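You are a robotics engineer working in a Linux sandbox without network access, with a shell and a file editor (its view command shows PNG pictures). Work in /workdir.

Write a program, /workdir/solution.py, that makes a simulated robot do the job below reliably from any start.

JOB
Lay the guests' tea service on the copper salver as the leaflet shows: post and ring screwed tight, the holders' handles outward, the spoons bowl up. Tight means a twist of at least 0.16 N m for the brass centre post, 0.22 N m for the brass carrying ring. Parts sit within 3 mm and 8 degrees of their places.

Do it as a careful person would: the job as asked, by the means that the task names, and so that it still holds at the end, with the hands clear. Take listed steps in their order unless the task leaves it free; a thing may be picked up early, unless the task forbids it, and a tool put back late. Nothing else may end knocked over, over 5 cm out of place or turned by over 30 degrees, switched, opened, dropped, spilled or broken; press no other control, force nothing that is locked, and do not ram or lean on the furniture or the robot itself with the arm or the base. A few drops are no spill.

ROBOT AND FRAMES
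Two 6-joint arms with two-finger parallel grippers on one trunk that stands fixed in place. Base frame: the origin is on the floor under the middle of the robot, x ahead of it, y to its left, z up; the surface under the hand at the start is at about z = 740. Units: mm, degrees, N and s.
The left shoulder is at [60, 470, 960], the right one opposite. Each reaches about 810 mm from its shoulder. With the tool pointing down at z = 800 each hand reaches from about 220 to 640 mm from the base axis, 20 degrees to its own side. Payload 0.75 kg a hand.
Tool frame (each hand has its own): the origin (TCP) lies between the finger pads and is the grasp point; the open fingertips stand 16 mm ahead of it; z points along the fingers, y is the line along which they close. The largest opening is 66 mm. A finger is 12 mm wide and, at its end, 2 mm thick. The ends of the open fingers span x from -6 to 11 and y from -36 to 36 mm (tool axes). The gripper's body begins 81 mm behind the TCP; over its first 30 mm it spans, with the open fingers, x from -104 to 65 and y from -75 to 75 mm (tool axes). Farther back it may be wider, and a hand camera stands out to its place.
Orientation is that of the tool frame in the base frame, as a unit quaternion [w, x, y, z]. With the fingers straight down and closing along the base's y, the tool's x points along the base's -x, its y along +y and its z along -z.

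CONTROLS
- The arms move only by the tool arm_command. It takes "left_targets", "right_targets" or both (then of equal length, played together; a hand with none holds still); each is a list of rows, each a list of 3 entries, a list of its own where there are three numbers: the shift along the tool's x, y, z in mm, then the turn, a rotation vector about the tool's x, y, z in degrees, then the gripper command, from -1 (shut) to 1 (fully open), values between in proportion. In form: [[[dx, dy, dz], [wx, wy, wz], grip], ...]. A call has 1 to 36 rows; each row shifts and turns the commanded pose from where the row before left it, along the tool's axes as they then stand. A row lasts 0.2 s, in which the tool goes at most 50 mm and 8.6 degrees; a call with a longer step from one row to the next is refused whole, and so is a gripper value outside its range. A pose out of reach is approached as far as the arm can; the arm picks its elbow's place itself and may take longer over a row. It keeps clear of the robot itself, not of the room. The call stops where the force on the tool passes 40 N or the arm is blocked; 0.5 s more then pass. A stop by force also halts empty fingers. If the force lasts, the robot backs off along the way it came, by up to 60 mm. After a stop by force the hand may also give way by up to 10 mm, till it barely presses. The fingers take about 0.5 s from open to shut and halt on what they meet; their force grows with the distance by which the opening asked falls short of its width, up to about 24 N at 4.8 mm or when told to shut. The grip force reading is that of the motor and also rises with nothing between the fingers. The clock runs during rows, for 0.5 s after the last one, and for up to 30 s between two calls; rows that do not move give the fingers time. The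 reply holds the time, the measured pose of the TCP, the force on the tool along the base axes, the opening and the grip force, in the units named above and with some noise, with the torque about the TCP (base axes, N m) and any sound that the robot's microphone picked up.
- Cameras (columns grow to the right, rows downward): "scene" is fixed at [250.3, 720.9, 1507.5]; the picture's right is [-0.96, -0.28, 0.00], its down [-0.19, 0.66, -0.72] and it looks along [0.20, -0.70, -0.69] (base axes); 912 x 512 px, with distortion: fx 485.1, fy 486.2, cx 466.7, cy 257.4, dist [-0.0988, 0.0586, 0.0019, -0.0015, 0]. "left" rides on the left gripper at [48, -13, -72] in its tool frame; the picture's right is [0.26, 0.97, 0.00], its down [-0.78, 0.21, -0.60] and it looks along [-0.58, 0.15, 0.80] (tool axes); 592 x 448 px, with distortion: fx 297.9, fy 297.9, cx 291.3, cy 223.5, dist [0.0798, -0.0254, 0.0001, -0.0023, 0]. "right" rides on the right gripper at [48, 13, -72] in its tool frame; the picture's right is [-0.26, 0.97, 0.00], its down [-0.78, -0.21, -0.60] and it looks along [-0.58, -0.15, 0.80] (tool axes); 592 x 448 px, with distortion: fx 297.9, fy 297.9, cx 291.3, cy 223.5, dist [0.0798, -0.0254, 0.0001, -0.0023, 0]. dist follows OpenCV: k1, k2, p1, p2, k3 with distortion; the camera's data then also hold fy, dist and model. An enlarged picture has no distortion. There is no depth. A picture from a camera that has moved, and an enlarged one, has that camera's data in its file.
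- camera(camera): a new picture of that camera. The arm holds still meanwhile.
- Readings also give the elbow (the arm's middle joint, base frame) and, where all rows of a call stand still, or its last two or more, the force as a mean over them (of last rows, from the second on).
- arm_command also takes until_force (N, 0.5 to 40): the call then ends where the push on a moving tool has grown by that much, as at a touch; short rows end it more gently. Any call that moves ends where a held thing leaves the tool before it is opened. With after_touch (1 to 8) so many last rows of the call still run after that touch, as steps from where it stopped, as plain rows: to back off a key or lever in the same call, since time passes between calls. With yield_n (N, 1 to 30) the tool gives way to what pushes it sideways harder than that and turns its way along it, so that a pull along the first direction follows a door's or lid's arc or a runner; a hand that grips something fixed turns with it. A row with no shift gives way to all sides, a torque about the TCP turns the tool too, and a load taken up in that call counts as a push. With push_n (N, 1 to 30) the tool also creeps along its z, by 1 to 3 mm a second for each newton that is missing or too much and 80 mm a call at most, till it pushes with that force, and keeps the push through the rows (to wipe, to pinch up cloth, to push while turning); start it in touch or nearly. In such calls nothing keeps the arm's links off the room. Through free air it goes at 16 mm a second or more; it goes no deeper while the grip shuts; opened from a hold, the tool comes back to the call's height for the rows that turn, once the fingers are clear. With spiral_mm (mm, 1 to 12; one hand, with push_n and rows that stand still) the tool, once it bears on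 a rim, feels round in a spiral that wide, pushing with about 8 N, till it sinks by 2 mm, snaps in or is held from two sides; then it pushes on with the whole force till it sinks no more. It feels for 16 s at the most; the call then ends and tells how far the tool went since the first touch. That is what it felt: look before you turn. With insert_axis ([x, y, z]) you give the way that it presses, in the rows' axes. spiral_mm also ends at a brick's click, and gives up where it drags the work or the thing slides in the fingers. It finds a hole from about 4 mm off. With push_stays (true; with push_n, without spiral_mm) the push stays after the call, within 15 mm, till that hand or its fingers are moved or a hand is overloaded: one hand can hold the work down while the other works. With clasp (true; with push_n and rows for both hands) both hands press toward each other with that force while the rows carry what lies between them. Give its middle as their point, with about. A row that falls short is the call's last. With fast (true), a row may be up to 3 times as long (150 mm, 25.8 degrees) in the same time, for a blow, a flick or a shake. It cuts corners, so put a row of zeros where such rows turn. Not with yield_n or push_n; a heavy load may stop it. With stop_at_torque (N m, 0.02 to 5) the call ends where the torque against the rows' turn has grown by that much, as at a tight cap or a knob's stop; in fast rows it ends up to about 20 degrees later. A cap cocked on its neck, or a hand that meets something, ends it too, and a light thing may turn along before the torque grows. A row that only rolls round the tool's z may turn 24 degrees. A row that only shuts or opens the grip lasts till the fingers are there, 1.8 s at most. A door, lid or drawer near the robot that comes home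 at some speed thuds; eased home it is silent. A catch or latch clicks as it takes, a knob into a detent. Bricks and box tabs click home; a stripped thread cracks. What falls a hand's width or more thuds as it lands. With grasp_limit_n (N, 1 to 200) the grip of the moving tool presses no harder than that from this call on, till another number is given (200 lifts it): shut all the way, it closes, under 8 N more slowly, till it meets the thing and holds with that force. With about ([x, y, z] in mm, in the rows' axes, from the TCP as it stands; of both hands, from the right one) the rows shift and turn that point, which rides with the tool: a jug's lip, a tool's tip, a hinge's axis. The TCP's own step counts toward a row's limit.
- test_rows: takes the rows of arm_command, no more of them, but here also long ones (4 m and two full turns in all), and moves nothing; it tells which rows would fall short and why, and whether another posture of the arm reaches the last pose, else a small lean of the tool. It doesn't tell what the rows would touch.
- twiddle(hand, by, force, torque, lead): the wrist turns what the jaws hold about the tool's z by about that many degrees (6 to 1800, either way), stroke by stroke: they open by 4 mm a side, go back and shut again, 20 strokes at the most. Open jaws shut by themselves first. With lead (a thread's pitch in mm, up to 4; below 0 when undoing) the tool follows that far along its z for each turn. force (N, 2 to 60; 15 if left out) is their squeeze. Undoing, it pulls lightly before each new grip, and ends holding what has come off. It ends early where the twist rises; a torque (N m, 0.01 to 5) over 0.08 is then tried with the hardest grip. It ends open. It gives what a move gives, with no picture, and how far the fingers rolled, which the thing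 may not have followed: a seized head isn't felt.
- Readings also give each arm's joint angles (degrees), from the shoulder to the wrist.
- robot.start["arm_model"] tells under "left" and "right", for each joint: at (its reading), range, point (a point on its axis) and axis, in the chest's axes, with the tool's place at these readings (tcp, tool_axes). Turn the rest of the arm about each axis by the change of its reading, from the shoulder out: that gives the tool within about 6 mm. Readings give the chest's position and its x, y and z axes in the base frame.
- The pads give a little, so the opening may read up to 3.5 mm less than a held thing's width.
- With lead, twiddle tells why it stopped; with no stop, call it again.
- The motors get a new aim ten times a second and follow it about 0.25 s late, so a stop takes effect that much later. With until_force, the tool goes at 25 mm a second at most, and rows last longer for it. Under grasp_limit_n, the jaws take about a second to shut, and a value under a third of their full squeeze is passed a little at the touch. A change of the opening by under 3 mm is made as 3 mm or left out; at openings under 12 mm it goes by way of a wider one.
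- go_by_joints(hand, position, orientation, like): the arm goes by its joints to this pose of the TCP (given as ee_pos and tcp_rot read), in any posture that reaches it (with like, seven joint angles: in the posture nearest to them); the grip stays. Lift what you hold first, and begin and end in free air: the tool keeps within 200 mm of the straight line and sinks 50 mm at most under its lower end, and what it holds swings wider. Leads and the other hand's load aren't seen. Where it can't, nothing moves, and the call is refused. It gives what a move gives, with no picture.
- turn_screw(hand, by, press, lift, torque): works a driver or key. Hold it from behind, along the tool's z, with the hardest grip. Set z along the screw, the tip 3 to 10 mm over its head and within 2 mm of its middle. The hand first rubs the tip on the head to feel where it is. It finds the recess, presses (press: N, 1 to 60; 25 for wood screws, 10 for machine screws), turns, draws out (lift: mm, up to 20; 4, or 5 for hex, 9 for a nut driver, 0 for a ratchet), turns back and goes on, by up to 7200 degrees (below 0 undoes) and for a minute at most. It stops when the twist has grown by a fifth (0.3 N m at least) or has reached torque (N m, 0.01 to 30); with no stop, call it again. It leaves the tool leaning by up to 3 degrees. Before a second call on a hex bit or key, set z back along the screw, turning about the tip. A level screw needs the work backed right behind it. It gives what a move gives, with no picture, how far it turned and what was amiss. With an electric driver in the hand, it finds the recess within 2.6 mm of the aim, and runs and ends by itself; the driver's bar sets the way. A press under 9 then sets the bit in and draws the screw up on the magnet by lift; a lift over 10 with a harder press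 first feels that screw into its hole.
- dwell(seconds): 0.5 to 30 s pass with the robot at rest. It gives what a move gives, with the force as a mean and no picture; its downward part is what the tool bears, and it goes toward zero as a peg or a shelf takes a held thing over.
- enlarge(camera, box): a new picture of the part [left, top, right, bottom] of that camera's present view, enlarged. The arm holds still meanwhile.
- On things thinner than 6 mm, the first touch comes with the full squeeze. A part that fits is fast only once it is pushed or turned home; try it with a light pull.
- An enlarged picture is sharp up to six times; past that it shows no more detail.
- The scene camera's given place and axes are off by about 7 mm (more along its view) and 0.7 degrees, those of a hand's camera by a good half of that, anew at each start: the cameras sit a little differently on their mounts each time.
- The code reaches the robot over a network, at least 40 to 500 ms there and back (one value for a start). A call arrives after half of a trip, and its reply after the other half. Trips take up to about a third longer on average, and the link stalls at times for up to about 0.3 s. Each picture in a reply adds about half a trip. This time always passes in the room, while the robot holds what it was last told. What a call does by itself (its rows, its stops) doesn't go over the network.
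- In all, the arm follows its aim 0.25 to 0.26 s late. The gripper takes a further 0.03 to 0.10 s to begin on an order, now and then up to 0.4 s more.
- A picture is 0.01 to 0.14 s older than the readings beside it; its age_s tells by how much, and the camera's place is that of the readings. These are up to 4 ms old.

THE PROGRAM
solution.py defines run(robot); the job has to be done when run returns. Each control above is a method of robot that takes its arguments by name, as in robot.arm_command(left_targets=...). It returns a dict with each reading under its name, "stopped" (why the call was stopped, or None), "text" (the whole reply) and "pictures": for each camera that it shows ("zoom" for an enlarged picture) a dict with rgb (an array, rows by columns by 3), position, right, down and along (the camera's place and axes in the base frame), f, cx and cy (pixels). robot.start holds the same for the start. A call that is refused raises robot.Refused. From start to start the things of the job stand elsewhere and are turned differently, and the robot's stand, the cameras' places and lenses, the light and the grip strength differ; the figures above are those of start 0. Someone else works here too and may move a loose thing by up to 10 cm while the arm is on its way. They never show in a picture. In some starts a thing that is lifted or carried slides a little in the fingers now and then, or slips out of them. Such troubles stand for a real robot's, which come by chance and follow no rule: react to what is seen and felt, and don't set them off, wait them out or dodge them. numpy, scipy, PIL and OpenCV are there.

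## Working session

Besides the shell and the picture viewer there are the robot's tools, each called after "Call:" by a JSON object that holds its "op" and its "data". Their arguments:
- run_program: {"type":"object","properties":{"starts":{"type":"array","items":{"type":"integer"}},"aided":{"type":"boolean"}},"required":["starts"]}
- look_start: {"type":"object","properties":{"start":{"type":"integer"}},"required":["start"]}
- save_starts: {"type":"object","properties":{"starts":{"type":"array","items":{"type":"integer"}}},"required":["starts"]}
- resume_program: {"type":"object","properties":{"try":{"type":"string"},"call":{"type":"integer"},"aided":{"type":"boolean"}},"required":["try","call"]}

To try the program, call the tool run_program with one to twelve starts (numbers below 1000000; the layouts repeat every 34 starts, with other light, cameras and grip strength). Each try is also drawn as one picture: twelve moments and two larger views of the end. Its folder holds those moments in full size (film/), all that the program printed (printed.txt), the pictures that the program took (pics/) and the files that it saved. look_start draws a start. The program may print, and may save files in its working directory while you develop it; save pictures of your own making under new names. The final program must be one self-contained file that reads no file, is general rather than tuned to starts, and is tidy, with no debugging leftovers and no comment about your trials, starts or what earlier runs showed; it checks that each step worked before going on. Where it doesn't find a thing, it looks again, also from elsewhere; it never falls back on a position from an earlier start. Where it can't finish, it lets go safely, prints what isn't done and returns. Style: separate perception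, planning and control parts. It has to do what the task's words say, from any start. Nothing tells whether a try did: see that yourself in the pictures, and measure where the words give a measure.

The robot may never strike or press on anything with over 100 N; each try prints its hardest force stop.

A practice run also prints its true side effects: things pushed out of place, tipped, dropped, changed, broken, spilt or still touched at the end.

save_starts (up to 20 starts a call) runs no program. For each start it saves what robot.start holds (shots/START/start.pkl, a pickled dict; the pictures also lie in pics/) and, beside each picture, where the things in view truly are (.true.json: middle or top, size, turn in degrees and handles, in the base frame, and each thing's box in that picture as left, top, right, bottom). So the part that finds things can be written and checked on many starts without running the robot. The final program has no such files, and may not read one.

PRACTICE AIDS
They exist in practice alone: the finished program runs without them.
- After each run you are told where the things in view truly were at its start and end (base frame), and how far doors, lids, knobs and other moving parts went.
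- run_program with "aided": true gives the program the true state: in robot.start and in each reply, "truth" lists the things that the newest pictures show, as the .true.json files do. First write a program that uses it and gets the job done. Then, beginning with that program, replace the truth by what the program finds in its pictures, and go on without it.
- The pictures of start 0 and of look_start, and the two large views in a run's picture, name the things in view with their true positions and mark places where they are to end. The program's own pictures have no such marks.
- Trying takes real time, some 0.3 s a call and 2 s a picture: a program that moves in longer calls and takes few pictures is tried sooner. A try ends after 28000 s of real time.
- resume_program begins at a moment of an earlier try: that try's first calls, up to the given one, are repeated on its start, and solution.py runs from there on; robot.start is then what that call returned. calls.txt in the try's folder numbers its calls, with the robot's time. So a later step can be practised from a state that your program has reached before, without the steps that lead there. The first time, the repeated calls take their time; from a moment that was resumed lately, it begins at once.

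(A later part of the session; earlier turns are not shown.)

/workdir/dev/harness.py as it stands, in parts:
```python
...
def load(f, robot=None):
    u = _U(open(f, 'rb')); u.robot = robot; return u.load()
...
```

```bash
cd /workdir; cat src/c_perception.py | sed -n 1,330p
```

```text
# ======================================================================================================================
# Perception
# ======================================================================================================================

RANDOM = np.random.default_rng(0)
DIRECTIONS = 8          # edge directions that the response maps tell apart
TEMPLATE_SIZE = 64
TOLL = 15               # the response that clutter gives by chance, which mustn't add up over many views


class View:
    """One undistorted picture of a hand's camera. `mount` and `camera` are filled in by the calibration."""

    def __init__(self, hand, picture, joints, opening):
        self.hand, self.joints, self.opening = hand, joints, opening
        self.focal, self.centre = float(picture["f"]), np.array([picture["cx"], picture["cy"]], np.float32)
        self.size = np.array(picture["rgb"].shape[1::-1])
        image = cv2.GaussianBlur(picture["rgb"].astype(np.float32), (0, 0), 0.6)
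        red, green, blue = cv2.split(image)
        total = red + green + blue + 40
        self.features = cv2.merge([np.sqrt(total / 3 - 5) * 0.094, (blue - red) / total * 1.5, (green - red) / total * 2.5])
        self.mount = self.camera = self.maps = self.salver_due = None

    @property
    def tool(self):
        return self.camera @ inverse(self.mount)

    def project(self, points):
        return self.focal * points[..., :2] / np.maximum(points[..., 2:], 1) + self.centre

    def sees(self, points):
        """Whether points of the camera's frame are in the picture and not behind a finger."""
        pixels = self.project(points)
        seen = (points[:, 2] > 20) & np.all((pixels > 5) & (pixels < self.size - 6), 1)
        seen[seen] = ~fingers_hide(carry(self.mount, points[seen]), self.mount[:3, 3], self.opening, 0.9)
        return seen

    def visible_edges(self, shape, pose, others=(), pixels_apart=4.0):
        """The edge samples in view of a shape at a pose in the camera's frame, behind others (shape, pose)."""
        eye = inverse(pose)[:3, 3]
        samples = shape.edges(eye, pixels_apart * norm(eye - shape.centre) / self.focal)
        samples = samples[self.sees(carry(pose, samples[:, :3]))]
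        for other, other_pose in others:
            back = inverse(other_pose)
            samples = samples[~other.hides(carry(back @ pose, samples[:, :3]), back[:3, 3])]
        return samples

    def nearest_edges(self, pixels, along, spread):
        """For each pixel, how far across its direction the most likely edge lies, and how clear that edge is."""
        across = np.column_stack([along[:, 1], -along[:, 0]])
        reach = np.ceil(2.5 * spread) + 2
        offsets = np.arange(-reach, reach + 0.1, 0.5)
        taps = (pixels[:, None, None] + offsets[:, None, None] * across[:, None, None]
                + np.array([-1.5, 0, 1.5])[:, None] * along[:, None, None]).reshape(len(pixels), -1, 2)
        profile = cv2.remap(self.features, taps.astype(np.float32), None, cv2.INTER_LINEAR,
                            borderMode=cv2.BORDER_REPLICATE).reshape(len(pixels), -1, 3, 3).mean(2)
        slope, offsets = norm(profile[:, 2:] - profile[:, :-2]), offsets[2:-2]
        before, here, after = slope[:, :-2], slope[:, 1:-1], slope[:, 2:]
        merit = ((here >= after) & (here > before)) * here / (here + 0.06) * np.exp(-0.5 * (offsets / spread) ** 2)
        best = np.arange(len(pixels)), merit.argmax(1)
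        before, here, after = before[best], here[best], after[best]
        distance = offsets[best[1]] + 0.25 * (before - after) / np.minimum(before - 2 * here + after, -1e-9)
        found = merit[best] > 0
        return np.where(found, distance, 0), found * here ** 2 / (here ** 2 + 0.04 ** 2)

    def misfit(self, samples, pose, spread):
        """Each sample's distance to its edge in the picture, the edge's clarity and the distance's rate of change."""
        points, tangents = carry(pose, samples[:, :3]), samples[:, 3:6] @ pose[:3, :3].T
        slant = points[:, :2] / points[:, 2:]
        along = unit(tangents[:, :2] - slant * tangents[:, 2:])
        distance, clarity = self.nearest_edges(self.project(points), along, spread)
        rate = np.column_stack([along[:, 1], -along[:, 0], along[:, 0] * slant[:, 1] - along[:, 1] * slant[:, 0]])
        rate = (rate * self.focal / points[:, 2:]) @ pose[:3, :3]
        return distance, clarity, np.hstack([rate, np.cross(samples[:, :3], rate)])

    def response_maps(self):
        """For each direction, by how many per cent an edge near each pixel beats chance; zero on the fingers."""
        if self.maps is None:
            gx, gy = (cv2.Sobel(self.features, cv2.CV_32F, dx, 1 - dx) / 8 for dx in (1, 0))
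            xx, yy, xy = (cv2.GaussianBlur(product.sum(2), (0, 0), 0.9) for product in (gx * gx, gy * gy, gx * gy))
            power, angle = np.hypot(xx - yy, 2 * xy), np.arctan2(2 * xy, xx - yy)
            strength = power / (power + 0.015 ** 2) * power / (xx + yy + 1e-9)
            maps = np.array([cv2.GaussianBlur(cv2.dilate(strength * np.maximum(-np.cos(angle - double), 0) ** 2,
                                                         np.ones((3, 3))), (0, 0), 1.3) for double in circle(DIRECTIONS)])
            maps -= 0.15 + 0.6 * cv2.blur(maps.mean(0), (15, 15))
            columns, rows = np.meshgrid(*(np.linspace(0, size - 1, size // 6) for size in self.size))
            rays = np.column_stack([(np.column_stack([columns.ravel(), rows.ravel()]) - self.centre) / self.focal,
                                    np.ones(rows.size)])
            clear = self.sees(300 * rays).reshape(rows.shape) if self.mount is not None else np.ones(rows.shape)
            self.maps = (100 * maps * (cv2.resize(clear.astype(np.float32), tuple(self.size.tolist())) > 0.9)).astype(np.int8)
            self.maps[:, [0, -1]] = self.maps[:, :, [0, -1]] = 0
        return self.maps

    def discount(self, shape, pose):
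        """Takes the edges of a known shape at a pose out of the response maps."""
        pose, known = inverse(self.camera) @ pose, np.zeros(self.size[::-1], np.uint8)
        if self.sees(carry(pose, shape.rims[::9, :3])).any():
            columns, rows = self.project(carry(pose, self.visible_edges(shape, pose, (), 1.5)[:, :3])).round().astype(int).T
            known[rows, columns] = 1
            known = cv2.dilate(known, np.ones((5, 5), np.uint8)) > 0
            self.response_maps()[:, known] = np.minimum(self.response_maps()[:, known], TOLL)

    def response(self, samples, poses, toll=0):
        """The mean response of edge samples (one set, or a set for each pose) at poses in the camera's frame.

        Each sample that is in view pays a `toll`.
        """
        samples, poses = samples.astype(np.float32, copy=False), poses.astype(np.float32)
        points = poses[:, :3, :3] @ np.swapaxes(samples[..., :3], -1, -2) + poses[:, :3, 3:]
        tangents = poses[:, :3, :3] @ np.swapaxes(samples[..., 3:6], -1, -2)
        depth = np.maximum(points[:, 2], 1)
        x, y = points[:, 0] / depth, points[:, 1] / depth
        angle = np.arctan2(tangents[:, 1] - y * tangents[:, 2], tangents[:, 0] - x * tangents[:, 2])
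        width, height = self.size.tolist()
        index = ((angle * (DIRECTIONS / np.pi) + (DIRECTIONS + 0.5)).astype(np.int32) % DIRECTIONS * height
                 + np.clip(y * self.focal + (self.centre[1] + 0.5), 0, height - 1).astype(np.int32)) * width
        index += np.clip(x * self.focal + (self.centre[0] + 0.5), 0, width - 1).astype(np.int32)
        responses = self.response_maps().ravel()[index]
        return np.sum((responses - np.int8(toll) * (responses != 0)) * samples[..., 6], 1) / (100 * samples[..., 6].sum(-1))


def fit(edges_at, poses_of, start, mean, information, spreads):
    """Gauss-Newton on the distances between modelled and pictured edges, with a normal prior on the parameters.

    poses_of(parameters) lists poses in a camera's frame; edges_at(poses) lists the view and the edge samples of each.
    Returns the parameters, their information matrix, and for each pose the weights of matched and of visible samples.
    """
    state, nudges = start.copy(), np.vstack([np.zeros(len(start)), 1e-5 * np.eye(len(start))])
    for spread in spreads:
        terms = edges_at(poses_of(state))
        for _ in range(2):
            total, pull, matches = information.copy(), information @ (mean - state), []
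            for (view, samples), poses in zip(terms, poses_of(state + nudges)):
                if len(samples) < 4:
                    matches.append((0.0, 0.0))
                    continue
                distance, clarity, rate = view.misfit(samples, poses[0], spread)
                weight = samples[:, 6] * clarity / (1 + (distance / (0.8 * spread)) ** 2) ** 2
                weight *= min(1, 130 / (weight.sum() + 1e-9)) / spread ** 2
                rate = rate @ to_step(inverse(poses[0]) @ poses[1:]).T / 1e-5
                total += rate.T @ (rate * weight[:, None])
                pull += rate.T @ (weight * distance)
                matches.append((samples[:, 6] @ (clarity * (np.abs(distance) < 1)), samples[:, 6].sum()))
            state = state + np.linalg.solve(total, pull)
    return state, total, np.array(matches)


def support(matches):
    """The share of the visible edge samples that lie on edges of the pictures; low where few are visible."""
    matched, visible = np.reshape(matches, (-1, 2)).sum(0)
    return matched / (visible + 4)


def explore(score, mean, spread, count, keep):
    """A random search about the mean, which then narrows; returns the best few parameter sets."""
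    trials = mean + np.vstack([np.zeros(len(mean)), RANDOM.normal(size=(count, len(mean))) @ spread.T])
    best = trials[np.argsort(-np.concatenate([score(part) for part in np.array_split(trials, count // 5000 + 1)]))[:16]]
    for scale in (0.3, 0.15, 0.07, 0.03):
        trials = best[:, None] + scale * RANDOM.normal(size=(len(best), 40, len(mean))) @ spread.T
        trials[:, 0] = best
        scores = score(trials.reshape(-1, len(mean))).reshape(len(best), -1)
        best = trials[np.arange(len(best)), scores.argmax(1)]
    return best[np.argsort(-scores.max(1))[:keep]]


def carry_samples(pose, samples, weight):
    return np.column_stack([carry(pose, samples[:, :3]), samples[:, 3:6] @ pose[:3, :3].T, weight * samples[:, 6]])


def thinned(samples, count):
    return samples[np.linspace(0, len(samples) - 1, count).astype(int)]


class Calibration:
    """A Kalman filter over both arms' joint offsets, give and camera mounts, and the places of mat and salver."""

    ARM = {"left": 0, "right": 16}
    ARM_SPREAD = np.r_[np.array([1.5, 1, 1.5, 3, 1.5, 3.5]) * DEG, np.array([0.15, 0.3, 0.7, 0.7]) * DEG,
                       4, 4, 4, np.full(3, 0.5 * DEG)]
    VIEW_SPREAD = np.r_[0.7, 0.7, 0.7, np.full(3, 0.13 * DEG)]      # what is left unexplained in a single view
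    RIDER_WEIGHT = 0.4          # of the edges of a thing on the salver, whose place there is less sure

    def __init__(self):
        self.state = np.r_[np.zeros(32), 460, 120, 0, 0, 0, 0]
        self.covariance = np.diag(np.r_[self.ARM_SPREAD, self.ARM_SPREAD, 70, 80, 3 * DEG, 0.5, 0.5, 0.3 * DEG] ** 2)

    def joint_errors(self, hand, joints, state=None):
        """By how much the true joint angles exceed the readings."""
        own = (self.state if state is None else state)[..., self.ARM[hand]:]
        errors = own[..., :6] + 0 * joints
        errors[..., 1:5] += own[..., 6:10] * weight_torques(hand, joints)[..., 1:5]
        return errors

    def mount(self, hand, state=None):
        return CAMERA_MOUNT[hand] @ to_pose((self.state if state is None else state)[..., self.ARM[hand]:][..., 10:16])

    def mat(self, state=None):
        state = self.state if state is None else state
        return shift(state[..., 32], state[..., 33], MAT_Z) @ turn(Z, state[..., 34])

    def salver(self, state=None):
        state = self.state if state is None else state
        return self.mat(state) @ shift(state[..., 35], state[..., 36]) @ turn(Z, state[..., 37])

    def camera(self, view, state):
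        tool = tool_pose(view.hand, view.joints + self.joint_errors(view.hand, view.joints, state))
        return tool @ self.mount(view.hand, state) @ to_pose(state[..., 38:])

    def loosened(self, distance):
        """The covariance once the salver may have been pushed by about that distance."""
        return self.covariance + np.diag(np.r_[np.zeros(35), distance, distance, min(distance / 150, 9 * DEG)] ** 2)

    def loosen_salver(self, distance):
        self.covariance = self.loosened(distance)

    def fit_mount(self, view):
        """Finds where the camera sits on the hand, from the outline of the open, empty fingers."""
        outline = thinned(fingers_shape(view.opening).rims[:, [0, 1, 2, 3, 4, 5, 13]], 130)

        def poses_of(state):
            return [inverse(self.mount(view.hand, state))]

        start, = explore(lambda states: view.response(outline, poses_of(states)[0]), self.state,
                         1.2 * np.linalg.cholesky(self.covariance), 4000, 1)
        state, information, matches = fit(lambda poses: [(view, outline)], poses_of, start, self.state,
                                          np.linalg.inv(self.covariance), (3, 2, 1, 1))
        view.maps = None
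        if support(matches) > 0.6:
            self.state, self.covariance = state, np.linalg.inv(information)
        return support(matches) > 0.6

    def locate(self, view, things, held=None):
        """Finds the view's camera from the mat, the salver and what sits on it, and learns from it.

        Returns whether they were seen. If the salver is a poor fit, it is also looked for farther off.
        """
        view.mount, view.camera = self.mount(view.hand), self.camera(view, np.r_[self.state, np.zeros(6)])

        def poses_of(state):
            back = inverse(self.camera(view, state))
            return [back @ self.salver(state), back @ self.mat(state)]

        def edges_at(poses):
            bodies = [(SALVER, poses[0])] + [(thing.kind.shape, poses[0] @ inverse(self.salver()) @ thing.pose)
                                             for thing in things if thing.place is not None]
            riding = len(bodies)
            bodies += [(thing.kind.shape, poses[1] @ inverse(self.mat()) @ thing.pose) for thing in things if thing.place is None]
            bodies += [(held[0].shape, inverse(view.mount) @ held[1])] if held else []
            samples = [carry_samples(inverse(poses[0]) @ pose, view.visible_edges(shape, pose, bodies[:i] + bodies[i + 1:], 7),
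                                     self.RIDER_WEIGHT if i else 1) for i, (shape, pose) in enumerate(bodies[:riding])]
            return [(view, np.vstack(samples)), (view, view.visible_edges(MAT, poses[1], bodies, 7))]

        state, information, matches = self.fit_view(view, poses_of, edges_at, 0)
        view.salver_due = matches[0, 1]
        for pushed in (8, 25, 55):
            if view.salver_due > 60 and support(matches[0]) < 0.5:
                other = self.fit_view(view, poses_of, edges_at, pushed)
                if support(other[2][0]) > max(support(matches[0]) + 0.08, 0.48) and other[2][0, 0] > 12 * pushed ** 0.5:
                    state, information, matches = other
        if support(matches) < 0.42 or matches[:, 0].sum() < 10 or matches[0, 1] > 60 and support(matches[0]) < 0.4:
            return False
        self.state, self.covariance = state[:38], np.linalg.inv(information)[:38, :38]
        view.mount, view.camera = self.mount(view.hand), self.camera(view, state)
        return True

    def fit_view(self, view, poses_of, edges_at, pushed):
        """Fits the state to a view, with a search first where the doubt calls for one. Returns what `fit` does."""
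        mean = np.r_[self.state, np.zeros(6)]
        covariance = np.diag(np.r_[np.zeros(38), self.VIEW_SPREAD ** 2])
        covariance[:38, :38] = self.loosened(pushed)
        spread, expected = np.linalg.cholesky(covariance), [samples for _, samples in edges_at(poses_of(mean))]
        salver_doubt, doubt = (norm(view.project(carry(guesses @ inverse(pose), 200 * UP)).std(0)) for guesses, pose
                               in zip(poses_of(mean + RANDOM.normal(size=(60, 44)) @ spread.T), poses_of(mean)))
        widest, starts, spreads = max(doubt, salver_doubt * (len(expected[0]) > 20)), [mean], (3, 1.7, 1)
        if widest > 4.5:
            outlines = [thinned(samples if len(samples) > 20 and doubt < 25 else shape.edges(inverse(pose)[:3, 3], 4), 70)
                        for samples, shape, pose in zip(expected, (SALVER, MAT), poses_of(mean))]
            starts += list(explore(lambda states: sum(map(view.response, outlines, poses_of(states))), mean, 1.2 * spread,
                                   int(np.clip(10 * widest ** 2, 2000, 40000)), 2))
            spreads = (4, 3, 2, 1.4, 1)
        state, information, matches = max((fit(edges_at, poses_of, start, mean, np.linalg.inv(covariance), spreads)
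                                           for start in starts), key=lambda result: result[2][:, 0].sum() * support(result[2]))
        matches[:, 0] *= doubt < 6 or matches[:, 0].sum() > 100
        return state, information, matches


class Thing:
    """A part that has been found. `place` numbers where on the salver it sits, once it does."""

    def __init__(self, kind, pose):
        self.kind, self.pose, self.place, self.tight = kind, pose, None, False

    @property
    def middle(self):
        return carry(self.pose, self.kind.shape.centre)


class World:
    """What is known of the table, and the views that show it as it now is. A thing in a hand isn't among its things."""

    def __init__(self):
        self.calibration, self.things, self.views = Calibration(), [], []

    def locate(self, view, held=None):
        """Finds the view's camera. What was measured against the mat or the salver follows their better estimates."""
        mat, salver = self.calibration.mat(), self.calibration.salver()
        seen = self.calibration.locate(view, self.things, held)
        with_mat, with_salver = self.calibration.mat() @ inverse(mat), self.calibration.salver() @ inverse(salver)
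        for thing in self.things:
            thing.pose = (with_mat if thing.place is None else with_salver) @ thing.pose
        for earlier in self.views:
            earlier.camera = with_mat @ earlier.camera
        return seen

    def of_kind(self, kind):
        return [thing for thing in self.things if thing.kind is kind]

    def others(self, thing):
        return [other for other in self.things if other is not thing]

    def missing(self):
        return [kind for kind in KINDS if len(self.of_kind(kind)) < kind.count]

    def at_place(self, kind, place):
        return next((thing for thing in self.of_kind(kind) if thing.place == place), None)

    def empty_sockets(self):
        """The poses of the salver's tubes and of the stands that have no spoon in them."""
```

```bash
cd /workdir; cat src/c_perception.py | sed -n 330,640p
```

```text
        """The poses of the salver's tubes and of the stands that have no spoon in them."""
        return [pose for pose in np.vstack([self.calibration.salver() @ TUBES, self.calibration.mat() @ STANDS])
                if all(norm(spoon.pose[:2, 3] - pose[:2, 3]) > 12 or tilt_of(spoon.pose) > 20 * DEG
                       for spoon in self.of_kind(SPOON))]

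    def place_of(self, thing, slack=1.0):
        """The number of the place on the salver that the thing's pose fits, or None; `slack` scales the tolerances."""
        for place, pose in enumerate(self.calibration.salver() @ LAYOUT[thing.kind]):
            local = inverse(pose) @ thing.pose
            x, y, z = carry(local, thing.kind.height / 2 * UP) - thing.kind.height / 2 * UP
            rise = THREAD_DEPTH if thing.kind in TIGHT and not thing.tight else 0
            angle = np.hypot(tilt_of(local), yaw_of(local) * (thing.kind is HOLDER))
            if np.hypot(x, y) < 2.4 * slack and -4 * slack < z < 3.2 * slack + rise and angle < 6.5 * DEG * slack:
                return place
        return None

    def beyond_mat(self, points):
        """How far points lie outside the mat along its x and y; negative inside."""
        local = carry(inverse(self.calibration.mat()), points)[..., :2]
        return np.maximum(MAT_EXTENT[0] - local, local - MAT_EXTENT[1])

    def level(self, points):
        """The height of the table, the mat or the salver's floor under the points."""
        on_salver = norm(points[..., :2] - self.calibration.salver()[:2, 3]) < SALVER_RADIUS
        return np.where(self.beyond_mat(points).max(-1) < 0, MAT_Z + SALVER_FLOOR * on_salver, TABLE_Z)

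    def bodies(self, without=None):
        """The shapes and poses of all that is known, but for one thing."""
        return ([(other.kind.shape, other.pose) for other in self.others(without)]
                + [(SALVER, self.calibration.salver()), (MAT, self.calibration.mat())])

    def occluders(self, view, thing=None):
        return [(shape, inverse(view.camera) @ pose) for shape, pose in self.bodies(thing)]


def fit_thing(world, views, kind, pose, spread, thing=None, search=0, frame=None):
    """Fits a thing's pose to the views. `spread` is the doubt about its shift and turn in a frame, or about its middle.

    With `search`, so many random poses are tried first. Returns the pose and the matches.
    """
    frame = shift(*carry(pose, kind.shape.centre)) if frame is None else frame
    backs, others = [inverse(view.camera) for view in views], [world.occluders(view, thing) for view in views]

    def moved(state):
        return frame @ to_pose(state) @ (inverse(frame) @ pose)

    def poses_of(state):
        return [back @ moved(state) for back in backs]

    def edges_at(poses):
        return [(view, view.visible_edges(kind.shape, seen, hiding)) for view, seen, hiding in zip(views, poses, others)]

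    zero, spread = np.zeros(6), np.array(spread, float)
    starts = [zero]
    if search:
        outlines = [thinned(kind.shape.edges(inverse(seen)[:3, 3], 2), TEMPLATE_SIZE) for seen in poses_of(zero)]
        starts += list(explore(lambda states: sum(map(View.response, views, outlines, poses_of(states))), zero,
                               np.diag(spread), search, 2))
    state, _, matches = max((fit(edges_at, poses_of, start, zero, np.diag(spread ** -2), (3, 2, 1.3, 1))
                             for start in starts),
                            key=lambda result: support(result[2]) - 0.004 * np.sum((result[0] / spread) ** 2))
    return moved(state), matches


def templates(kind, eyes):
    """Sets of edge samples of the kind for viewpoints in its own frame, from a table by direction."""
    towards = unit(eyes - kind.shape.centre)
    keys = (np.round(np.arccos(np.clip(towards[:, 2], -1, 1)) / (10 * DEG)).astype(int) * 24
            + np.round(np.arctan2(towards[:, 1], towards[:, 0]) / (15 * DEG)).astype(int) % 24)
    present, index = np.unique(keys, return_inverse=True)
    for key in set(present.tolist()) - set(kind.templates):
        eye = carry(turn(Z, key % 24 * 15 * DEG) @ turn(Y, key // 24 * 10 * DEG), 300 * UP) + kind.shape.centre
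        samples = kind.shape.edges(eye, EDGE_SPACING)
        share = np.cumsum(samples[:, 6]) / samples[:, 6].sum()
        kind.templates[key] = samples[np.searchsorted(share, (np.arange(TEMPLATE_SIZE) + 0.5) / TEMPLATE_SIZE)]
        kind.templates[key][:, 6] = 1
    return np.array([kind.templates[key] for key in present.tolist()], np.float32), index


def evidence(views, kind, poses, stride=1):
    """How well the views bear out the kind at each of the poses, from every stride-th sample of its templates."""
    total, middles = np.zeros(len(poses)), carry(poses, kind.shape.centre)
    for view in views:
        back = inverse(view.camera)
        ahead = carry(back, middles)
        pixels = view.project(ahead)
        chosen = np.flatnonzero((ahead[:, 2] > 40) & (norm(ahead) < 480) & np.all((pixels > 0) & (pixels < view.size), 1))
        for part in np.array_split(chosen, len(chosen) // 8000 + 1) if len(chosen) else ():
            eyes = np.einsum("nji,nj->ni", poses[part, :3, :3], view.camera[:3, 3] - poses[part, :3, 3])
            table, index = templates(kind, eyes)
            total[part] += view.response(table[:, ::stride][index], back @ poses[part], TOLL) * np.minimum(1, 300 / norm(ahead[part]))
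    return total


def rest_turns(kind, lean):
    """The orientations in which a thing of the kind may rest with that lean."""
    if lean % 180 == 0:
        return turn(Z, circle(12)[:6] if kind.period == np.pi else np.zeros(1)) @ turn(X, lean * DEG)
    spins = (np.pi / 2 + np.array([-0.9, 0.9]) * np.pi / 2) if kind is HOLDER else np.zeros(1)
    heading, spin = grid(circle(30), spins)
    return turn(Z, heading) @ turn(X, lean * DEG) @ turn(Z, spin)


def stood(kind, turns, spots, levels):
    """Poses with the given orientations, their middles over the spots and their lowest points at the levels."""
    middle, lowest = carry(turns, kind.shape.centre), carry(turns, kind.hull)[..., 2].min(-1)
    return shift(spots[:, 0, None] - middle[:, 0], spots[:, 1, None] - middle[:, 1], levels[:, None] - lowest) @ turns


def rest_poses(world, kind, lean, spots):
    """The poses in which a loose thing may rest over the spots, also propped on the mat's edge."""
    turns = rest_turns(kind, lean)
    poses = [stood(kind, turns, spots, world.level(spots))]
    beyond, mat = world.beyond_mat(spots), world.calibration.mat()
    outward = np.sign(carry(inverse(mat), spots)[:, :2])
    for axis, side, prop in itertools.product((X, Y), (-1, 1), (12 * DEG, 24 * DEG)):
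        near = spots[(np.abs(beyond[:, axis] - 12) < 22) & (beyond[:, 1 - axis] < 15) & (outward[:, axis] == side)]
        tipped = turned_about(np.zeros(3), np.cross(UP, mat[:3, axis] * side) * prop) @ turns
        poses.append(stood(kind, tipped, near, np.full(len(near), TABLE_Z)))
    return np.concatenate([group.reshape(-1, 4, 4) for group in poses])


def settled(world, kind, pose):
    """The pose set exactly into a rest on flat ground if it is close to one, else None."""
    lean = min(kind.rests, key=lambda rest: abs(rest * DEG - tilt_of(pose))) * DEG
    middle = carry(pose, kind.shape.centre)
    rest = turned_about(middle, unit(np.cross(UP, pose[:3, 2])) * (lean - tilt_of(pose))) @ pose
    if kind.period == np.pi and np.sin(lean) > 0.5:
        rest = rest @ turn(Z, -np.arctan(rest[2, 0] / rest[2, 1]))
    points = carry(rest, kind.hull)
    gaps = points[:, 2] - world.level(points)
    flat = np.ptp(world.level(np.vstack([points[gaps < gaps.min() + 0.5].mean(0), middle]))) == 0
    return shift(z=-gaps.min()) @ rest if flat and abs(lean - tilt_of(pose)) < 5 * DEG and abs(gaps.min()) < 4 else None


LOOSE_SPREAD = (4, 4, 3, 6 * DEG, 6 * DEG, 12 * DEG)
RESTING_SPREAD = (4, 4, 0.4, 0.4 * DEG, 0.4 * DEG, 12 * DEG)
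FOUND = 0.5             # the least support with which a thing counts as seen


def refine(world, views, kind, pose, thing=None, search=300):
    """Fits a loose thing near the pose, as resting flat if the views allow it. Returns the pose and its matches."""
    merits = {view: view.sees(carry(inverse(view.camera) @ pose, kind.skin[::10])).mean()
              * (1 - norm(view.camera[:3, 3] - pose[:3, 3]) / 600) for view in views}
    views = sorted((view for view in views if merits[view] > max(0.08, 0.5 * max(merits.values()))), key=merits.get)[-3:]
    if not views:
        return pose, np.zeros((1, 2))
    if kind is HOLDER and tilt_of(pose) < 40 * DEG and search:
        spun = pose @ turn(Z, circle(72))
        pose = spun[sum(view.response(HANDLE_EDGES, inverse(view.camera) @ spun) for view in views).argmax()]
    pose, matches = fit_thing(world, views, kind, pose, LOOSE_SPREAD, thing, search)
    rest = settled(world, kind, pose)
    if rest is not None:
        rest, rest_matches = fit_thing(world, views, kind, rest, RESTING_SPREAD, thing)
        if support(rest_matches) > support(matches) - 0.06:
            return rest, rest_matches
    return pose, matches


def overlaps(kind, pose, thing):
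    """Whether a thing of the kind at the pose would take up another one's room."""
    inner = kind.shape.centre + 0.7 * (kind.skin[::4] - kind.shape.centre)
    points = carry(inverse(thing.pose) @ pose, inner)
    return np.mean(np.all(points @ thing.kind.faces[:, :3].T + thing.kind.faces[:, 3] < 0, 1)) > 0.12


def busy_spots(world, views, low, high, step=4.0):
    """The spots of a region of the mat's frame that no view shows to be bare and that some view shows at all."""
    x, y = grid(np.arange(low[0], high[0], step), np.arange(low[1], high[1], step))
    spots = carry(world.calibration.mat(), np.column_stack([x, y, np.full(len(x), 8.0)]))
    bare, shown = np.zeros(len(spots), bool), np.zeros(len(spots), bool)
    for view in views:
        maps, ahead = view.response_maps(), carry(inverse(view.camera), spots)
        to_edge = cv2.distanceTransform(((maps.max(0) < 30) & maps.any(0)).astype(np.uint8), cv2.DIST_L2, 3)
        column, row = np.clip(view.project(ahead), 0, view.size - 1).astype(int).T
        seen = maps[:, row, column].any(0) & (ahead[:, 2] > 40) & (norm(ahead) < 480)
        bare |= seen & (to_edge[row, column] * ahead[:, 2] / view.focal > 30)
        shown |= seen
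    return spots[shown & ~bare]


def distinctness(world, views, kind, pose):
    """How well the edges of a thing at the pose stand out from clutter; nothing for a glass without its blue band."""
    responses, weights, tints = [0.0], [1.0], [[-1.0]]
    for view in views:
        seen = inverse(view.camera) @ pose
        samples = view.visible_edges(kind.shape, seen, world.occluders(view), 2)
        if norm(seen[:3, 3]) < 450 and len(samples) > 20:
            band = carry(seen, GLASS_BAND)
            columns, rows = view.project(band[view.sees(band)]).round().astype(int).T
            responses, weights = responses + [view.response(samples, seen[None])[0]], weights + [samples[:, 6].sum()]
            tints.append(view.features[rows, columns, 1])
    return np.average(responses, weights=weights) * (kind is not GLASS or np.percentile(np.concatenate(tints), 85) > 0.03)


def detect(world, views, kind, lean, spots):
    """Adds to the world the things of the kind with that lean which the views show, while some are missing."""
    for thing in world.things:
        if thing.place is None and thing.kind is not SPOON:
            spots = spots[norm(spots[:, :2] - thing.middle[:2]) > 0.75 * thing.kind.hull[:, 1].max() + 4]
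    if not len(spots) or len(world.of_kind(kind)) >= kind.count:
        return
    poses = rest_poses(world, kind, lean, spots)
    poses = poses[np.argsort(-evidence(views, kind, poses, 6))[:max(3000, len(poses) // 40)]]
    scores = evidence(views, kind, poses)
    candidates = []
    for _ in range(kind.count - len(world.of_kind(kind)) + 4):
        if not len(poses) or scores.max() < 0.03:
            break
        pose = poses[scores.argmax()]
        apart = norm(carry(poses, kind.shape.centre) - carry(pose, kind.shape.centre)) > 14
        poses, scores = poses[apart], scores[apart]
        pose, matches = refine(world, views, kind, pose)
        if support(matches) > 0.9 * FOUND and matches[:, 0].sum() > 25:
            candidates.append((support(matches) + distinctness(world, views, kind, pose), pose))
    for merit, pose in sorted(candidates, key=lambda candidate: -candidate[0]):
        if (merit > 0.88 and len(world.of_kind(kind)) < kind.count
                and not any(overlaps(kind, pose, thing) for thing in world.things)):
            world.things.append(Thing(kind, pose))
            for view in views:
                view.discount(kind.shape, pose)


def fit_spoon(world, views, socket, thing=None):
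    """Fits a spoon that stands in a stand or a tube, however it is turned. Returns the pose and its matches."""
    lean, heading, spin = grid(np.array([0, 4 * DEG]), circle(6), circle(24)[:12])
    poses = socket @ turn(Z, heading) @ turn(X, lean) @ turn(Z, spin - heading)
    return fit_thing(world, views, SPOON, poses[evidence(views, SPOON, poses).argmax()],
                     (2, 2, 1, 2.5 * DEG, 2.5 * DEG, 10 * DEG), thing, 300)


def fit_seated(world, views, kind, pose, thing=None):
    """Fits a thing that stands near the pose, in or on another one. Returns its pose and the matches."""
    if kind is SPOON:
        return fit_spoon(world, views, shift(*pose[:3, 3]), thing)
    if kind.period:
        spun = pose @ turn(Z, np.linspace(-0.5, 0.5, 72) * kind.period)
        pose = spun[evidence(views, kind, spun).argmax()]
    return fit_thing(world, views, kind, pose, (2, 2, 3, 3 * DEG, 3 * DEG, 6 * DEG), thing, 300)


def measure(world, views, thing):
    """Corrects the pose of a known thing from the views. Returns whether they show it there."""
    if thing.place is not None or thing.kind is SPOON and tilt_of(thing.pose) < 20 * DEG:
        pose, matches = fit_seated(world, views, thing.kind, thing.pose, thing)
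    else:
        pose, matches = refine(world, views, thing.kind, thing.pose, thing)
    if support(matches) > FOUND:
        thing.pose = pose
    return support(matches) > FOUND


def vanished(world, view):
    """The known things of which the view should show a good part, and that aren't there."""
    gone = []
    for thing in world.things:
        pose = inverse(view.camera) @ thing.pose
        if norm(pose[:3, 3]) < 330 and view.sees(carry(pose, thing.kind.skin[::10])).mean() > 0.6:
            samples = view.visible_edges(thing.kind.shape, pose, world.occluders(view, thing))
            if samples[:, 6].sum() > 60:
                distance, clarity, _ = view.misfit(samples, pose, 2.0)
                if samples[:, 6] @ (clarity * (np.abs(distance) < 2)) < FOUND * samples[:, 6].sum():
                    fitted = fit_thing(world, [view], thing.kind, thing.pose, LOOSE_SPREAD, thing, 300)
                    gone += [thing] * int(support(fitted[1]) < 0.7 * FOUND)
    return gone


USUAL_RESTS = ((HOLDER, 0), (DISH, 0), (LID, 0), (GLASS, 0), (POST, 0), (RING, 0), (RING, 99), (GLASS, 86))


def recognise(world, low, high, anyhow):
    """Adds the missing things that the world's views show in a region of the mat's frame.

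    With `anyhow`, they may also be on the salver, or lie in a way that only a fall brings about.
    """
    salver = world.calibration.salver()
    seats = [(SPOON, socket) for socket in world.empty_sockets() if anyhow or norm((socket - salver)[:2, 3]) > SALVER_RADIUS]
    seats += [(kind, pose) for kind in KINDS[:-1] if anyhow
              for place, pose in enumerate(salver @ LAYOUT[kind]) if not world.at_place(kind, place)]
    for kind, seat in seats:
        if kind in world.missing():
            pose, matches = fit_seated(world, world.views, kind, seat)
            if support(matches) > FOUND * (1 if anyhow else 0.85):
                world.things.append(Thing(kind, pose))
                world.things[-1].place = world.place_of(world.things[-1])
    spots = busy_spots(world, world.views, low, high)
    for view, (shape, pose) in itertools.product(world.views, world.bodies()):
        view.discount(shape, pose)
    x, y, _ = carry(inverse(world.calibration.mat()), spots).T
    pictured = (x > LEAFLET_FOOT - 8) & (y > LEAFLET_SPAN[0]) & (y < LEAFLET_SPAN[1] - 75)
    spots = spots[~pictured & (anyhow | (norm(spots[:, :2] - salver[:2, 3]) > SALVER_RADIUS + 8))]
    unusual = tuple((kind, lean) for kind in KINDS for lean in kind.rests if (kind, lean) not in USUAL_RESTS + ((SPOON, 0),))
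    for kind, lean in USUAL_RESTS + unusual * anyhow:
        detect(world, world.views, kind, lean, spots)


HELD_SPREAD = (2.5, 0.8, 2, 3 * DEG, 5 * DEG, 5 * DEG)


def fit_held(world, view, kind, in_hand):
    """The pose in the tool's frame of a thing between the fingers, near the given one; None if it isn't seen there."""
    for looseness, search in ((1, 300), (2.2, 3000), (5, 10000)):
        pose, matches = fit_thing(world, [view], kind, view.tool @ in_hand, looseness * np.array(HELD_SPREAD),
                                  search=search, frame=view.tool)
        width, middle = pinch(carry(inverse(view.tool) @ pose, kind.fine_skin), view.opening + 8)
        if support(matches) > 0.42 + 0.03 * looseness and abs(width - view.opening) < 5 and abs(middle) < 3:
            return inverse(view.tool) @ pose
    return None
```

```bash
cd /workdir; cat dev/harness.py; cat dev/rp.py; cat dev/lg.sh; sed -n 60,187p src/a_geometry.py
```

```text
# ---------------------------------------------------------------- dev harness
import sys, pickle, time, io, traceback, os
np.set_printoptions(suppress=True, linewidth=220, precision=2)
class _P(pickle.Pickler):
    def persistent_id(s, o):
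        if isinstance(o, Kind): return 'kind:' + o.name
        if isinstance(o, Tap): return 'robot'
class _U(pickle.Unpickler):
    def persistent_load(s, i): return s.robot if i == 'robot' else {k.name: k for k in KINDS}[i[5:]]
    def find_class(s, m, n): return globals()[n] if n in ('Job','World','Arm','Thing','Calibration','View','Grasp','Place','Transfer') else super().find_class(m, n)
def dump(o, f):
    for c in (Job, World, Arm, Thing, Calibration, View, Grasp, Place, Transfer):
        c.__module__ = 'devmod'; setattr(sys.modules.setdefault('devmod', type(sys)('devmod')), c.__name__, c)
    with open(f, 'wb') as h: _P(h).dump(o)
def load(f, robot=None):
    u = _U(open(f, 'rb')); u.robot = robot; return u.load()
class Tap:
    def __init__(s, robot): s.robot, s.start, s.Refused, s.n, s.last, s.t, s.verbose = robot, robot.start, robot.Refused, 0, robot.start, 0, False
    def __getattr__(s, name):
        def call(**k):
            s.n += 1
            r = getattr(s.robot, name)(**k)
            if 'time_s' in r: s.last, s.t = r, r['time_s']
            if r.get('pictures'): s.pic = list(r['pictures'].values())[0]
            if r.get('stopped') or 'sound' in r or 'heard' in r.get('text', '') or s.verbose: log('  !', name, r.get('stopped'), [l for l in r['text'].split('\n') if not l.startswith(('left', 'right', 'chest', 'time'))])
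            return r
        return call
TAP = None
def log(*a): print(f'[{TAP.n} {TAP.t:.0f}s {time.process_time():.0f}c]' if TAP else '', *a, flush=True)
def pstr(p): return f'{p[:3,3].round(1)} t{tilt_of(p)/DEG:.1f} y{yaw_of(p)/DEG:.0f}'
def sstr(p): return to_step(p) / [1, 1, 1, DEG, DEG, DEG]
def wrap_fn(owner, name, after=None, before=None):
    f = getattr(owner, name) if owner else globals()[name]
    def g(*a, **k):
        if before: before(*a, **k)
        r = f(*a, **k)
        if after: after(r, *a, **k)
        return r
    setattr(owner, name, g) if owner else globals().__setitem__(name, g)
def overlay(view, rgb, items, k=1.5):
    im = cv2.resize(np.ascontiguousarray(rgb[..., ::-1]), None, fx=k, fy=k, interpolation=cv2.INTER_CUBIC); b = inverse(view.camera)
    for shape, pose, col in items:
        s = view.visible_edges(shape, b @ pose, [(a, b @ c) for a, c, _ in items if c is not pose], 6 / k)
        for p in view.project(carry(b @ pose, s[:, :3])): cv2.circle(im, tuple((((p + .5) * k - .5) * 16).astype(int).tolist()), 11, col, -1, cv2.LINE_AA, 4)
    return im
def world_items(w): return [(SALVER, w.calibration.salver(), (255, 0, 255)), (MAT, w.calibration.mat(), (255, 0, 255))] + [(t.kind.shape, t.pose, (0, 255, 0)) for t in w.things]
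def checkpoint(job, extra=None):
    v, job.world.views = job.world.views, []
    dump((job, extra), f'state_{TAP.n}.pkl'); job.world.views = v; log('checkpoint', TAP.n)
def trace():
    def pic(v, arm):
        v.call = TAP.n; cv2.imwrite(f'look_{TAP.n}.png', TAP.pic['rgb'][..., ::-1])
    wrap_fn(Arm, 'picture', pic)
    def loc(r, w, v, held=None):
        log(' locate', v.hand, r, 'mat', w.calibration.state[32:] / [1, 1, DEG, 1, 1, DEG], 'trim', sstr(inverse(tool_pose(v.hand, v.joints + w.calibration.joint_errors(v.hand, v.joints))) @ v.tool), 'tool', v.tool[:3, 3].round())
    def loc0(w, v, held=None):
        dump((w.calibration, w.things, held, v.hand, v.joints, v.opening, v.focal, v.centre), f'look_{v.call}.pkl')
    wrap_fn(World, 'locate', loc, loc0)
    wrap_fn(None, 'refine', lambda r, w, vs, kind, pose, *a, **k: log('  refine', kind.name, pstr(r[0]), 'moved', (r[0][:3, 3] - pose[:3, 3]).round(1), 'sup', round(support(r[1]), 2), r[1].round().tolist()))
    last = {}
    wrap_fn(None, 'fit_thing', lambda r, *a, **k: last.update(m=r[1], p=r[0]))
    wrap_fn(None, 'fit_held', lambda r, w, v, kind, ih: log('  held', kind.name, *(('change', sstr(r @ inverse(ih)).round(1), 'foot', r[:3, 3].round(1), pstr(v.tool @ r)) if r is not None else ('NOT SEEN',)), 'sup', round(support(last['m']), 2), last['m'].round().tolist(), 'gap', v.opening))
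    wrap_fn(None, 'fit_seated', lambda r, w, vs, kind, pose, *a, **k: log('  seated', kind.name, pstr(r[0]), 'moved', (r[0][:3, 3] - pose[:3, 3]).round(1), 'sup', round(support(r[1]), 2), r[1].round().tolist()))
    wrap_fn(None, 'vanished', lambda r, *a: r and log('  VANISHED', [(t.kind.name, pstr(t.pose)) for t in r]))
    wrap_fn(None, 'recognise', lambda r, w, lo, hi, a: log('RECOGNISE', lo, hi, a, len(w.views), 'views; missing', [k.name for k in w.missing()], *([f'\n    T {t.kind.name} {t.middle.round()} t{tilt_of(t.pose)/DEG:.0f} {t.place}' for t in w.things if not hasattr(t, 'told') and not setattr(t, 'told', 1)])))
    def po(r, w, t, *a):
        l = min(inverse(w.calibration.salver() @ LAYOUT[t.kind]) @ t.pose, key=lambda p: norm(p[:3, 3])); h = t.kind.height / 2 * UP
        log('PLACE', t.kind.name, r, 'off', (carry(l, h) - h).round(1), f'tilt {tilt_of(l)/DEG:.1f} yaw {yaw_of(l)/DEG:.0f}')
    wrap_fn(World, 'place_of', po)
    wrap_fn(Job, 'fill', None, lambda job, kind, name: (checkpoint(job), log('FILL', kind.name, name)))
    wrap_fn(Setback, '__init__', lambda r, s, m: log('SETBACK', m))
    def sl(r, arm, tool, speed=STEADY, point=TCP, *a, **k):
        log('   slide', speed, 'err', carry(arm.tool, point) - carry(tool, point), sstr(inverse(tool) @ arm.tool)[3:], 'F', arm.readings['wrist_force'])
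    wrap_fn(Arm, 'slide', sl)
    n0 = [0]
    wrap_fn(Arm, 'settle', lambda r, arm, tool, point=TCP, *a, **k: log('   settle', TAP.n - n0[0], 'err', carry(arm.tool, point) - carry(tool, point)), lambda *a, **k: n0.__setitem__(0, TAP.n))
    wrap_fn(Arm, 'dip', lambda r, arm, tool, point, b: log('   dip err', carry(arm.tool, point) - carry(tool, point), 'F', arm.readings['wrist_force']))
    wrap_fn(Arm, 'twist', lambda r, arm, ax, ang, p: log('   twist', round(ang / DEG), r, 'roll', round(arm.reading[5] / DEG), arm.tool[:3, 3], 'F', arm.readings['wrist_force'], arm.gap))
    wrap_fn(Job, 'lower', lambda r, *a: log('  LOWER short', round(r, 1)))
    wrap_fn(Arm, 'set_opening', lambda r, arm, o, **k: log('   grip', o, 'gap', arm.gap, arm.readings['grasp_force']))
    wrap_fn(None, 'plan_transfer', lambda r, *a: log('plan', r and (r.thing.kind.name, pstr(r.thing.pose), r.hand, round(r.cost, 1), r.via and r.via.pose[:3, 3])))
    wrap_fn(None, 'plan_grip', lambda r, w, p, *a: log(' grip', r and (r[0], 'w', grasps_of(p.thing.kind)[r[0]].width, r[1][:3, 3], r[1][:3, 2])))
    wrap_fn(None, 'plan_release', lambda r, c, h, g, *a: log(' release', r and (r[0].name, pstr(r[1]), (r[1] @ g.pose)[:3, 2])))
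def trace_follow():
    st={}
    def b(arm,way,*a,**k): st['q']=arm.joints; st['r']=arm.reading; st['t']=TAP.t
    def a(r,arm,way,speed,*a,**k):
        g=np.atleast_2d(way)[-1]; log('      f',round(speed),'want',(g-st['q'])/DEG,'err',(arm.joints-g)/DEG)
    wrap_fn(Arm,'follow',a,b)
true_run = run
def resume(robot, path):
    job, _ = load(path, robot)
    job.lay(); job.finish(); log('DUE', [(k.name, n) for k, n in job.due()])
def main(robot): true_run(robot)
def run(robot):
    global TAP
    sys.stdout = open('out.txt', 'w'); TAP = Tap(robot); trace()
    try: main(TAP)
    except Exception: traceback.print_exc(file=sys.stdout)
    log('end')
# replay helpers: from rp import *
import sys,os,glob
exec(open('/workdir/dev/core.py').read()); exec(open('/workdir/dev/harness.py').read())
sys.path.insert(0,'/workdir'); from montage import montage
def rundir(r):
    if isinstance(r,str) and '_' in r: return '/workdir/runs/'+r
    return glob.glob(f'/workdir/runs/{int(r):03d}_*')[0]
def look(r,n,locate=True):
    d=rundir(r); cal,things,held,hand,joints,opening,f,c=load(f'{d}/look_{n}.pkl')
    rgb=cv2.imread(f'{d}/look_{n}.png')[...,::-1]; v=View(hand,dict(rgb=rgb,f=f,cx=c[0],cy=c[1]),joints,opening); v.rgb=rgb; v.call=n
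    w=World(); w.calibration,w.things=cal,things
    if locate: v.ok=w.locate(v,held)
    return w,v,held
def looks(r): return sorted(int(f.split('_')[-1][:-4]) for f in glob.glob(rundir(r)+'/look_*.pkl'))
def crop(im,v,p,half,k):
    u=(v.project(carry(inverse(v.camera),p))*k).astype(int); x0=int(np.clip(u[0]-half,0,max(0,im.shape[1]-2*half))); y0=int(np.clip(u[1]-half,0,max(0,im.shape[0]-2*half))); return im[y0:y0+2*half,x0:x0+2*half]
def survey(r,lo,hi):
    vs=[]
    for n in looks(r):
        if lo<=n<=hi:
            w,v,held=look(r,n); vs.append((v,w.calibration.mat()))
    for v,m in vs: v.camera=w.calibration.mat()@inverse(m)@v.camera
    w.views=[v for v,m in vs]; return w
#!/bin/bash
# lg.sh RUN [brief|mid|all] [from] [to]
f=/workdir/runs/$1/out.txt; m=${2:-brief}
case $m in
brief) p='FILL|PLACE|SETBACK|RECOG|    T |VANISH|NOT SEEN|  ! |Trace|Error|  File|DUE|Not done|laid|Giving|end$|LOWER';;
mid) p='FILL|PLACE|SETBACK|RECOG|    T |VANISH|  ! |Trace|Error|  File|DUE|Not done|laid|Giving|end$|LOWER|plan|held|seated|refine|grip|release|False';;
all) p='.';;
esac
awk -v a=${3:-0} -v b=${4:-99999} '{ if (match($0,/^\[[0-9]+ /)) n=substr($0,2,RLENGTH-2)+0; if (n>=a && n<=b) print }' $f | grep -E "$p" | sed -e 's/np.float64//g; s/np.int64//g; s/array//g; s/  */ /g; s/ [0-9]*c\]/]/' | cut -c1-${W:-170}
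    back = np.zeros_like(pose)
    back[..., :3, :3] = np.swapaxes(pose[..., :3, :3], -1, -2)
    back[..., :3, 3:] = -back[..., :3, :3] @ pose[..., :3, 3:]
    back[..., 3, 3] = 1
    return back


def carry(pose, points):
    """One point, or rows of points, moved by the pose(s)."""
    points = np.asarray(points)
    if points.ndim == 1:
        return pose[..., :3, :3] @ points + pose[..., :3, 3]
    return points @ np.swapaxes(pose[..., :3, :3], -1, -2) + pose[..., None, :3, 3]


def turned_about(point, spin):
    """The motion(s) that turn by a rotation vector about a point."""
    motion = to_pose(np.concatenate([np.zeros_like(spin), spin], -1))
    motion[..., :3, 3] = point - (motion[..., :3, :3] @ np.asarray(point, float)[..., None])[..., 0]
    return motion


def norm(vectors):
    return np.sqrt(np.sum(np.square(vectors), -1))


def unit(vectors):
    return vectors / (norm(vectors)[..., None] + 1e-12)


def wrap(angle, period=2 * np.pi):
    return (angle + period / 2) % period - period / 2


def tilt_of(pose):
    return np.arccos(np.clip(pose[..., 2, 2], -1, 1))


def yaw_of(pose):
    return np.arctan2(pose[..., 1, 0], pose[..., 0, 0])


def grid(*ranges):
    """All combinations of the values, as one flat array for each range."""
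    return [axis.ravel() for axis in np.meshgrid(*ranges, indexing="ij")]


def circle(count):
    return np.arange(count) * 2 * np.pi / count


def sparse(points, spacing):
    """One of the points from each cell of a grid."""
    return points[np.unique(np.round(points / spacing), axis=0, return_index=True)[1]]


# The arm: waist, shoulder, elbow, forearm roll, wrist pitch, wrist roll.
SIDE = {"left": 1, "right": -1}
SHOULDER = {hand: np.array([60.0, 470.0 * side, 960.0]) for hand, side in SIDE.items()}
ELBOW_OFFSET, UPPER_ARM, FOREARM, HAND_LENGTH = 59.55, 300.0, 300.0, 199.7
UPPER_SPAN, UPPER_CRANK = np.hypot(ELBOW_OFFSET, UPPER_ARM), np.arctan2(ELBOW_OFFSET, UPPER_ARM)
FULL_OPENING, FINGERTIP = 66.0, 16.0
CAMERA_MOUNT = {
    "left": shift(48.3, -12.8, -72.05) @ turn(Z, -104.86 * DEG) @ turn(X, 36.61 * DEG) @ turn(Z, np.pi),
    "right": shift(48.3, 12.8, -72.67) @ turn(Z, -75.14 * DEG) @ turn(X, 36.61 * DEG) @ turn(Z, np.pi),
}


def joint_frames(hand, q):
    """The frames of the six joints and that of the tool."""
    waist = shift(*SHOULDER[hand]) @ turn(Z, q[..., 0])
    shoulder = waist @ turn(Y, q[..., 1])
    elbow = shoulder @ shift(ELBOW_OFFSET, 0, UPPER_ARM) @ turn(Y, q[..., 2])
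    forearm = elbow @ shift(z=FOREARM) @ turn(Z, q[..., 3])
    wrist = forearm @ turn(Y, q[..., 4])
    roll = wrist @ turn(Z, q[..., 5])
    return waist, shoulder, elbow, forearm, wrist, roll, roll @ shift(z=HAND_LENGTH)


def tool_pose(hand, q):
    return joint_frames(hand, q)[-1]


def joint_axes(frames):
    """A point on each joint's axis, and the direction of that axis."""
    points = np.stack([frame[..., :3, 3] for frame in frames[:6]], -2)
    return points, np.stack([frame[..., :3, axis] for frame, axis in zip(frames, (Z, Y, Y, Z, Y, Z))], -2)


def jacobian(hand, q, point):
    """How a point that rides with the tool shifts, and how the tool turns, for each joint's motion."""
    points, axes = joint_axes(joint_frames(hand, q))
    return np.vstack([np.cross(axes, point - points).T, axes.T])


def weight_torques(hand, q):
    """The torque (N m) that the arm's own weight puts on each joint."""
    frames = joint_frames(hand, q)
    points, axes = joint_axes(frames)
    loads = ((0.8, points[..., 1:3, :].mean(-2), 2), (0.8, points[..., 2:4, :].mean(-2), 3),
             (0.9, carry(frames[-1], [-12.0, 0.0, -110.0]), 6))
    torques = np.zeros(q.shape)
    for mass, centre, joints in loads:
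        levers = np.cross(centre[..., None, :] - points, -9.81e-3 * mass * UP)
        torques[..., :joints] += np.sum(levers * axes, -1)[..., :joints]
    return torques


def wrist_of(pose):
    return pose[..., :3, 3] - HAND_LENGTH * pose[..., :3, 2]


def joints_for(hand, pose):
    """The joint angles for the tool pose(s), elbow up; NaN where the arm is too short."""
    reach = wrist_of(pose) - SHOULDER[hand]
    cosine = (np.sum(reach ** 2, -1) - UPPER_SPAN ** 2 - FOREARM ** 2) / (2 * UPPER_SPAN * FOREARM)
    bend = np.arccos(np.where(np.abs(cosine) < 1, cosine, np.nan))
    waist = np.arctan2(reach[..., 1], reach[..., 0])
    shoulder = (np.arctan2(norm(reach[..., :2]), reach[..., 2]) - UPPER_CRANK
                - np.arctan2(FOREARM * np.sin(bend), UPPER_SPAN + FOREARM * cosine))
    return with_wrist(waist, shoulder, bend + UPPER_CRANK, pose)


def with_wrist(waist, shoulder, elbow, pose):
    """All six joint angles, the last three chosen to give the tool the pose's orientation."""
    rest = turn(Y, -shoulder - elbow) @ turn(Z, -waist) @ pose
    return np.stack(np.broadcast_arrays(waist, shoulder, elbow, np.arctan2(rest[..., 1, 2], rest[..., 0, 2]),
                                        tilt_of(rest), np.arctan2(rest[..., 2, 1], -rest[..., 2, 0])), -1)
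```

```bash
cd /workdir; ls shots | wc -l; python3 - <<'E'
import pickle,glob,numpy as np
np.set_printoptions(suppress=True,precision=2,linewidth=200)
for s in sorted(int(p.split('/')[1]) for p in glob.glob('shots/*/start.pkl'))[:34:2]:
    d=pickle.load(open(f'shots/{s}/start.pkl','rb')); p=d['pictures']['scene']
    print(s,np.round(p['position']),np.array(p['along']),round(p['f']),p['rgb'].shape)
E
```

```text
40
0 [ 250.  721. 1508.] [ 0.2  -0.7  -0.69] 485 (512, 912, 3)
2 [-224. -549. 1413.] [ 0.56  0.59 -0.59] 632 (512, 912, 3)
4 [ 156. 1049. 1420.] [ 0.35 -0.72 -0.59] 449 (512, 912, 3)
6 [  56. 1094. 1624.] [ 0.27 -0.77 -0.58] 632 (512, 912, 3)
8 [ 163.  742. 1600.] [ 0.24 -0.62 -0.75] 457 (512, 912, 3)
10 [  96.  655. 1685.] [ 0.27 -0.52 -0.81] 399 (512, 912, 3)
12 [ 235. -480. 1666.] [ 0.24  0.44 -0.87] 496 (512, 912, 3)
14 [ 207.  818. 1474.] [ 0.19 -0.74 -0.65] 434 (512, 912, 3)
16 [-145. -474. 1495.] [ 0.47  0.56 -0.69] 632 (512, 912, 3)
18 [ -115. -1048.  2139.] [ 0.3   0.58 -0.75] 632 (512, 912, 3)
20 [-1070.  1088.  2262.] [ 0.63 -0.48 -0.61] 632 (512, 912, 3)
22 [ 174. -945. 1687.] [ 0.22  0.74 -0.64] 632 (512, 912, 3)
24 [-229. -187. 1438.] [ 0.72  0.38 -0.59] 632 (512, 912, 3)
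26 [-422. -500. 1583.] [ 0.67  0.49 -0.56] 632 (512, 912, 3)
28 [  24.  838. 1440.] [ 0.35 -0.69 -0.64] 455 (512, 912, 3)
30 [-341. 1151. 2094.] [ 0.38 -0.62 -0.69] 632 (512, 912, 3)
32 [-228. -513. 1445.] [ 0.61  0.55 -0.56] 632 (512, 912, 3)
```

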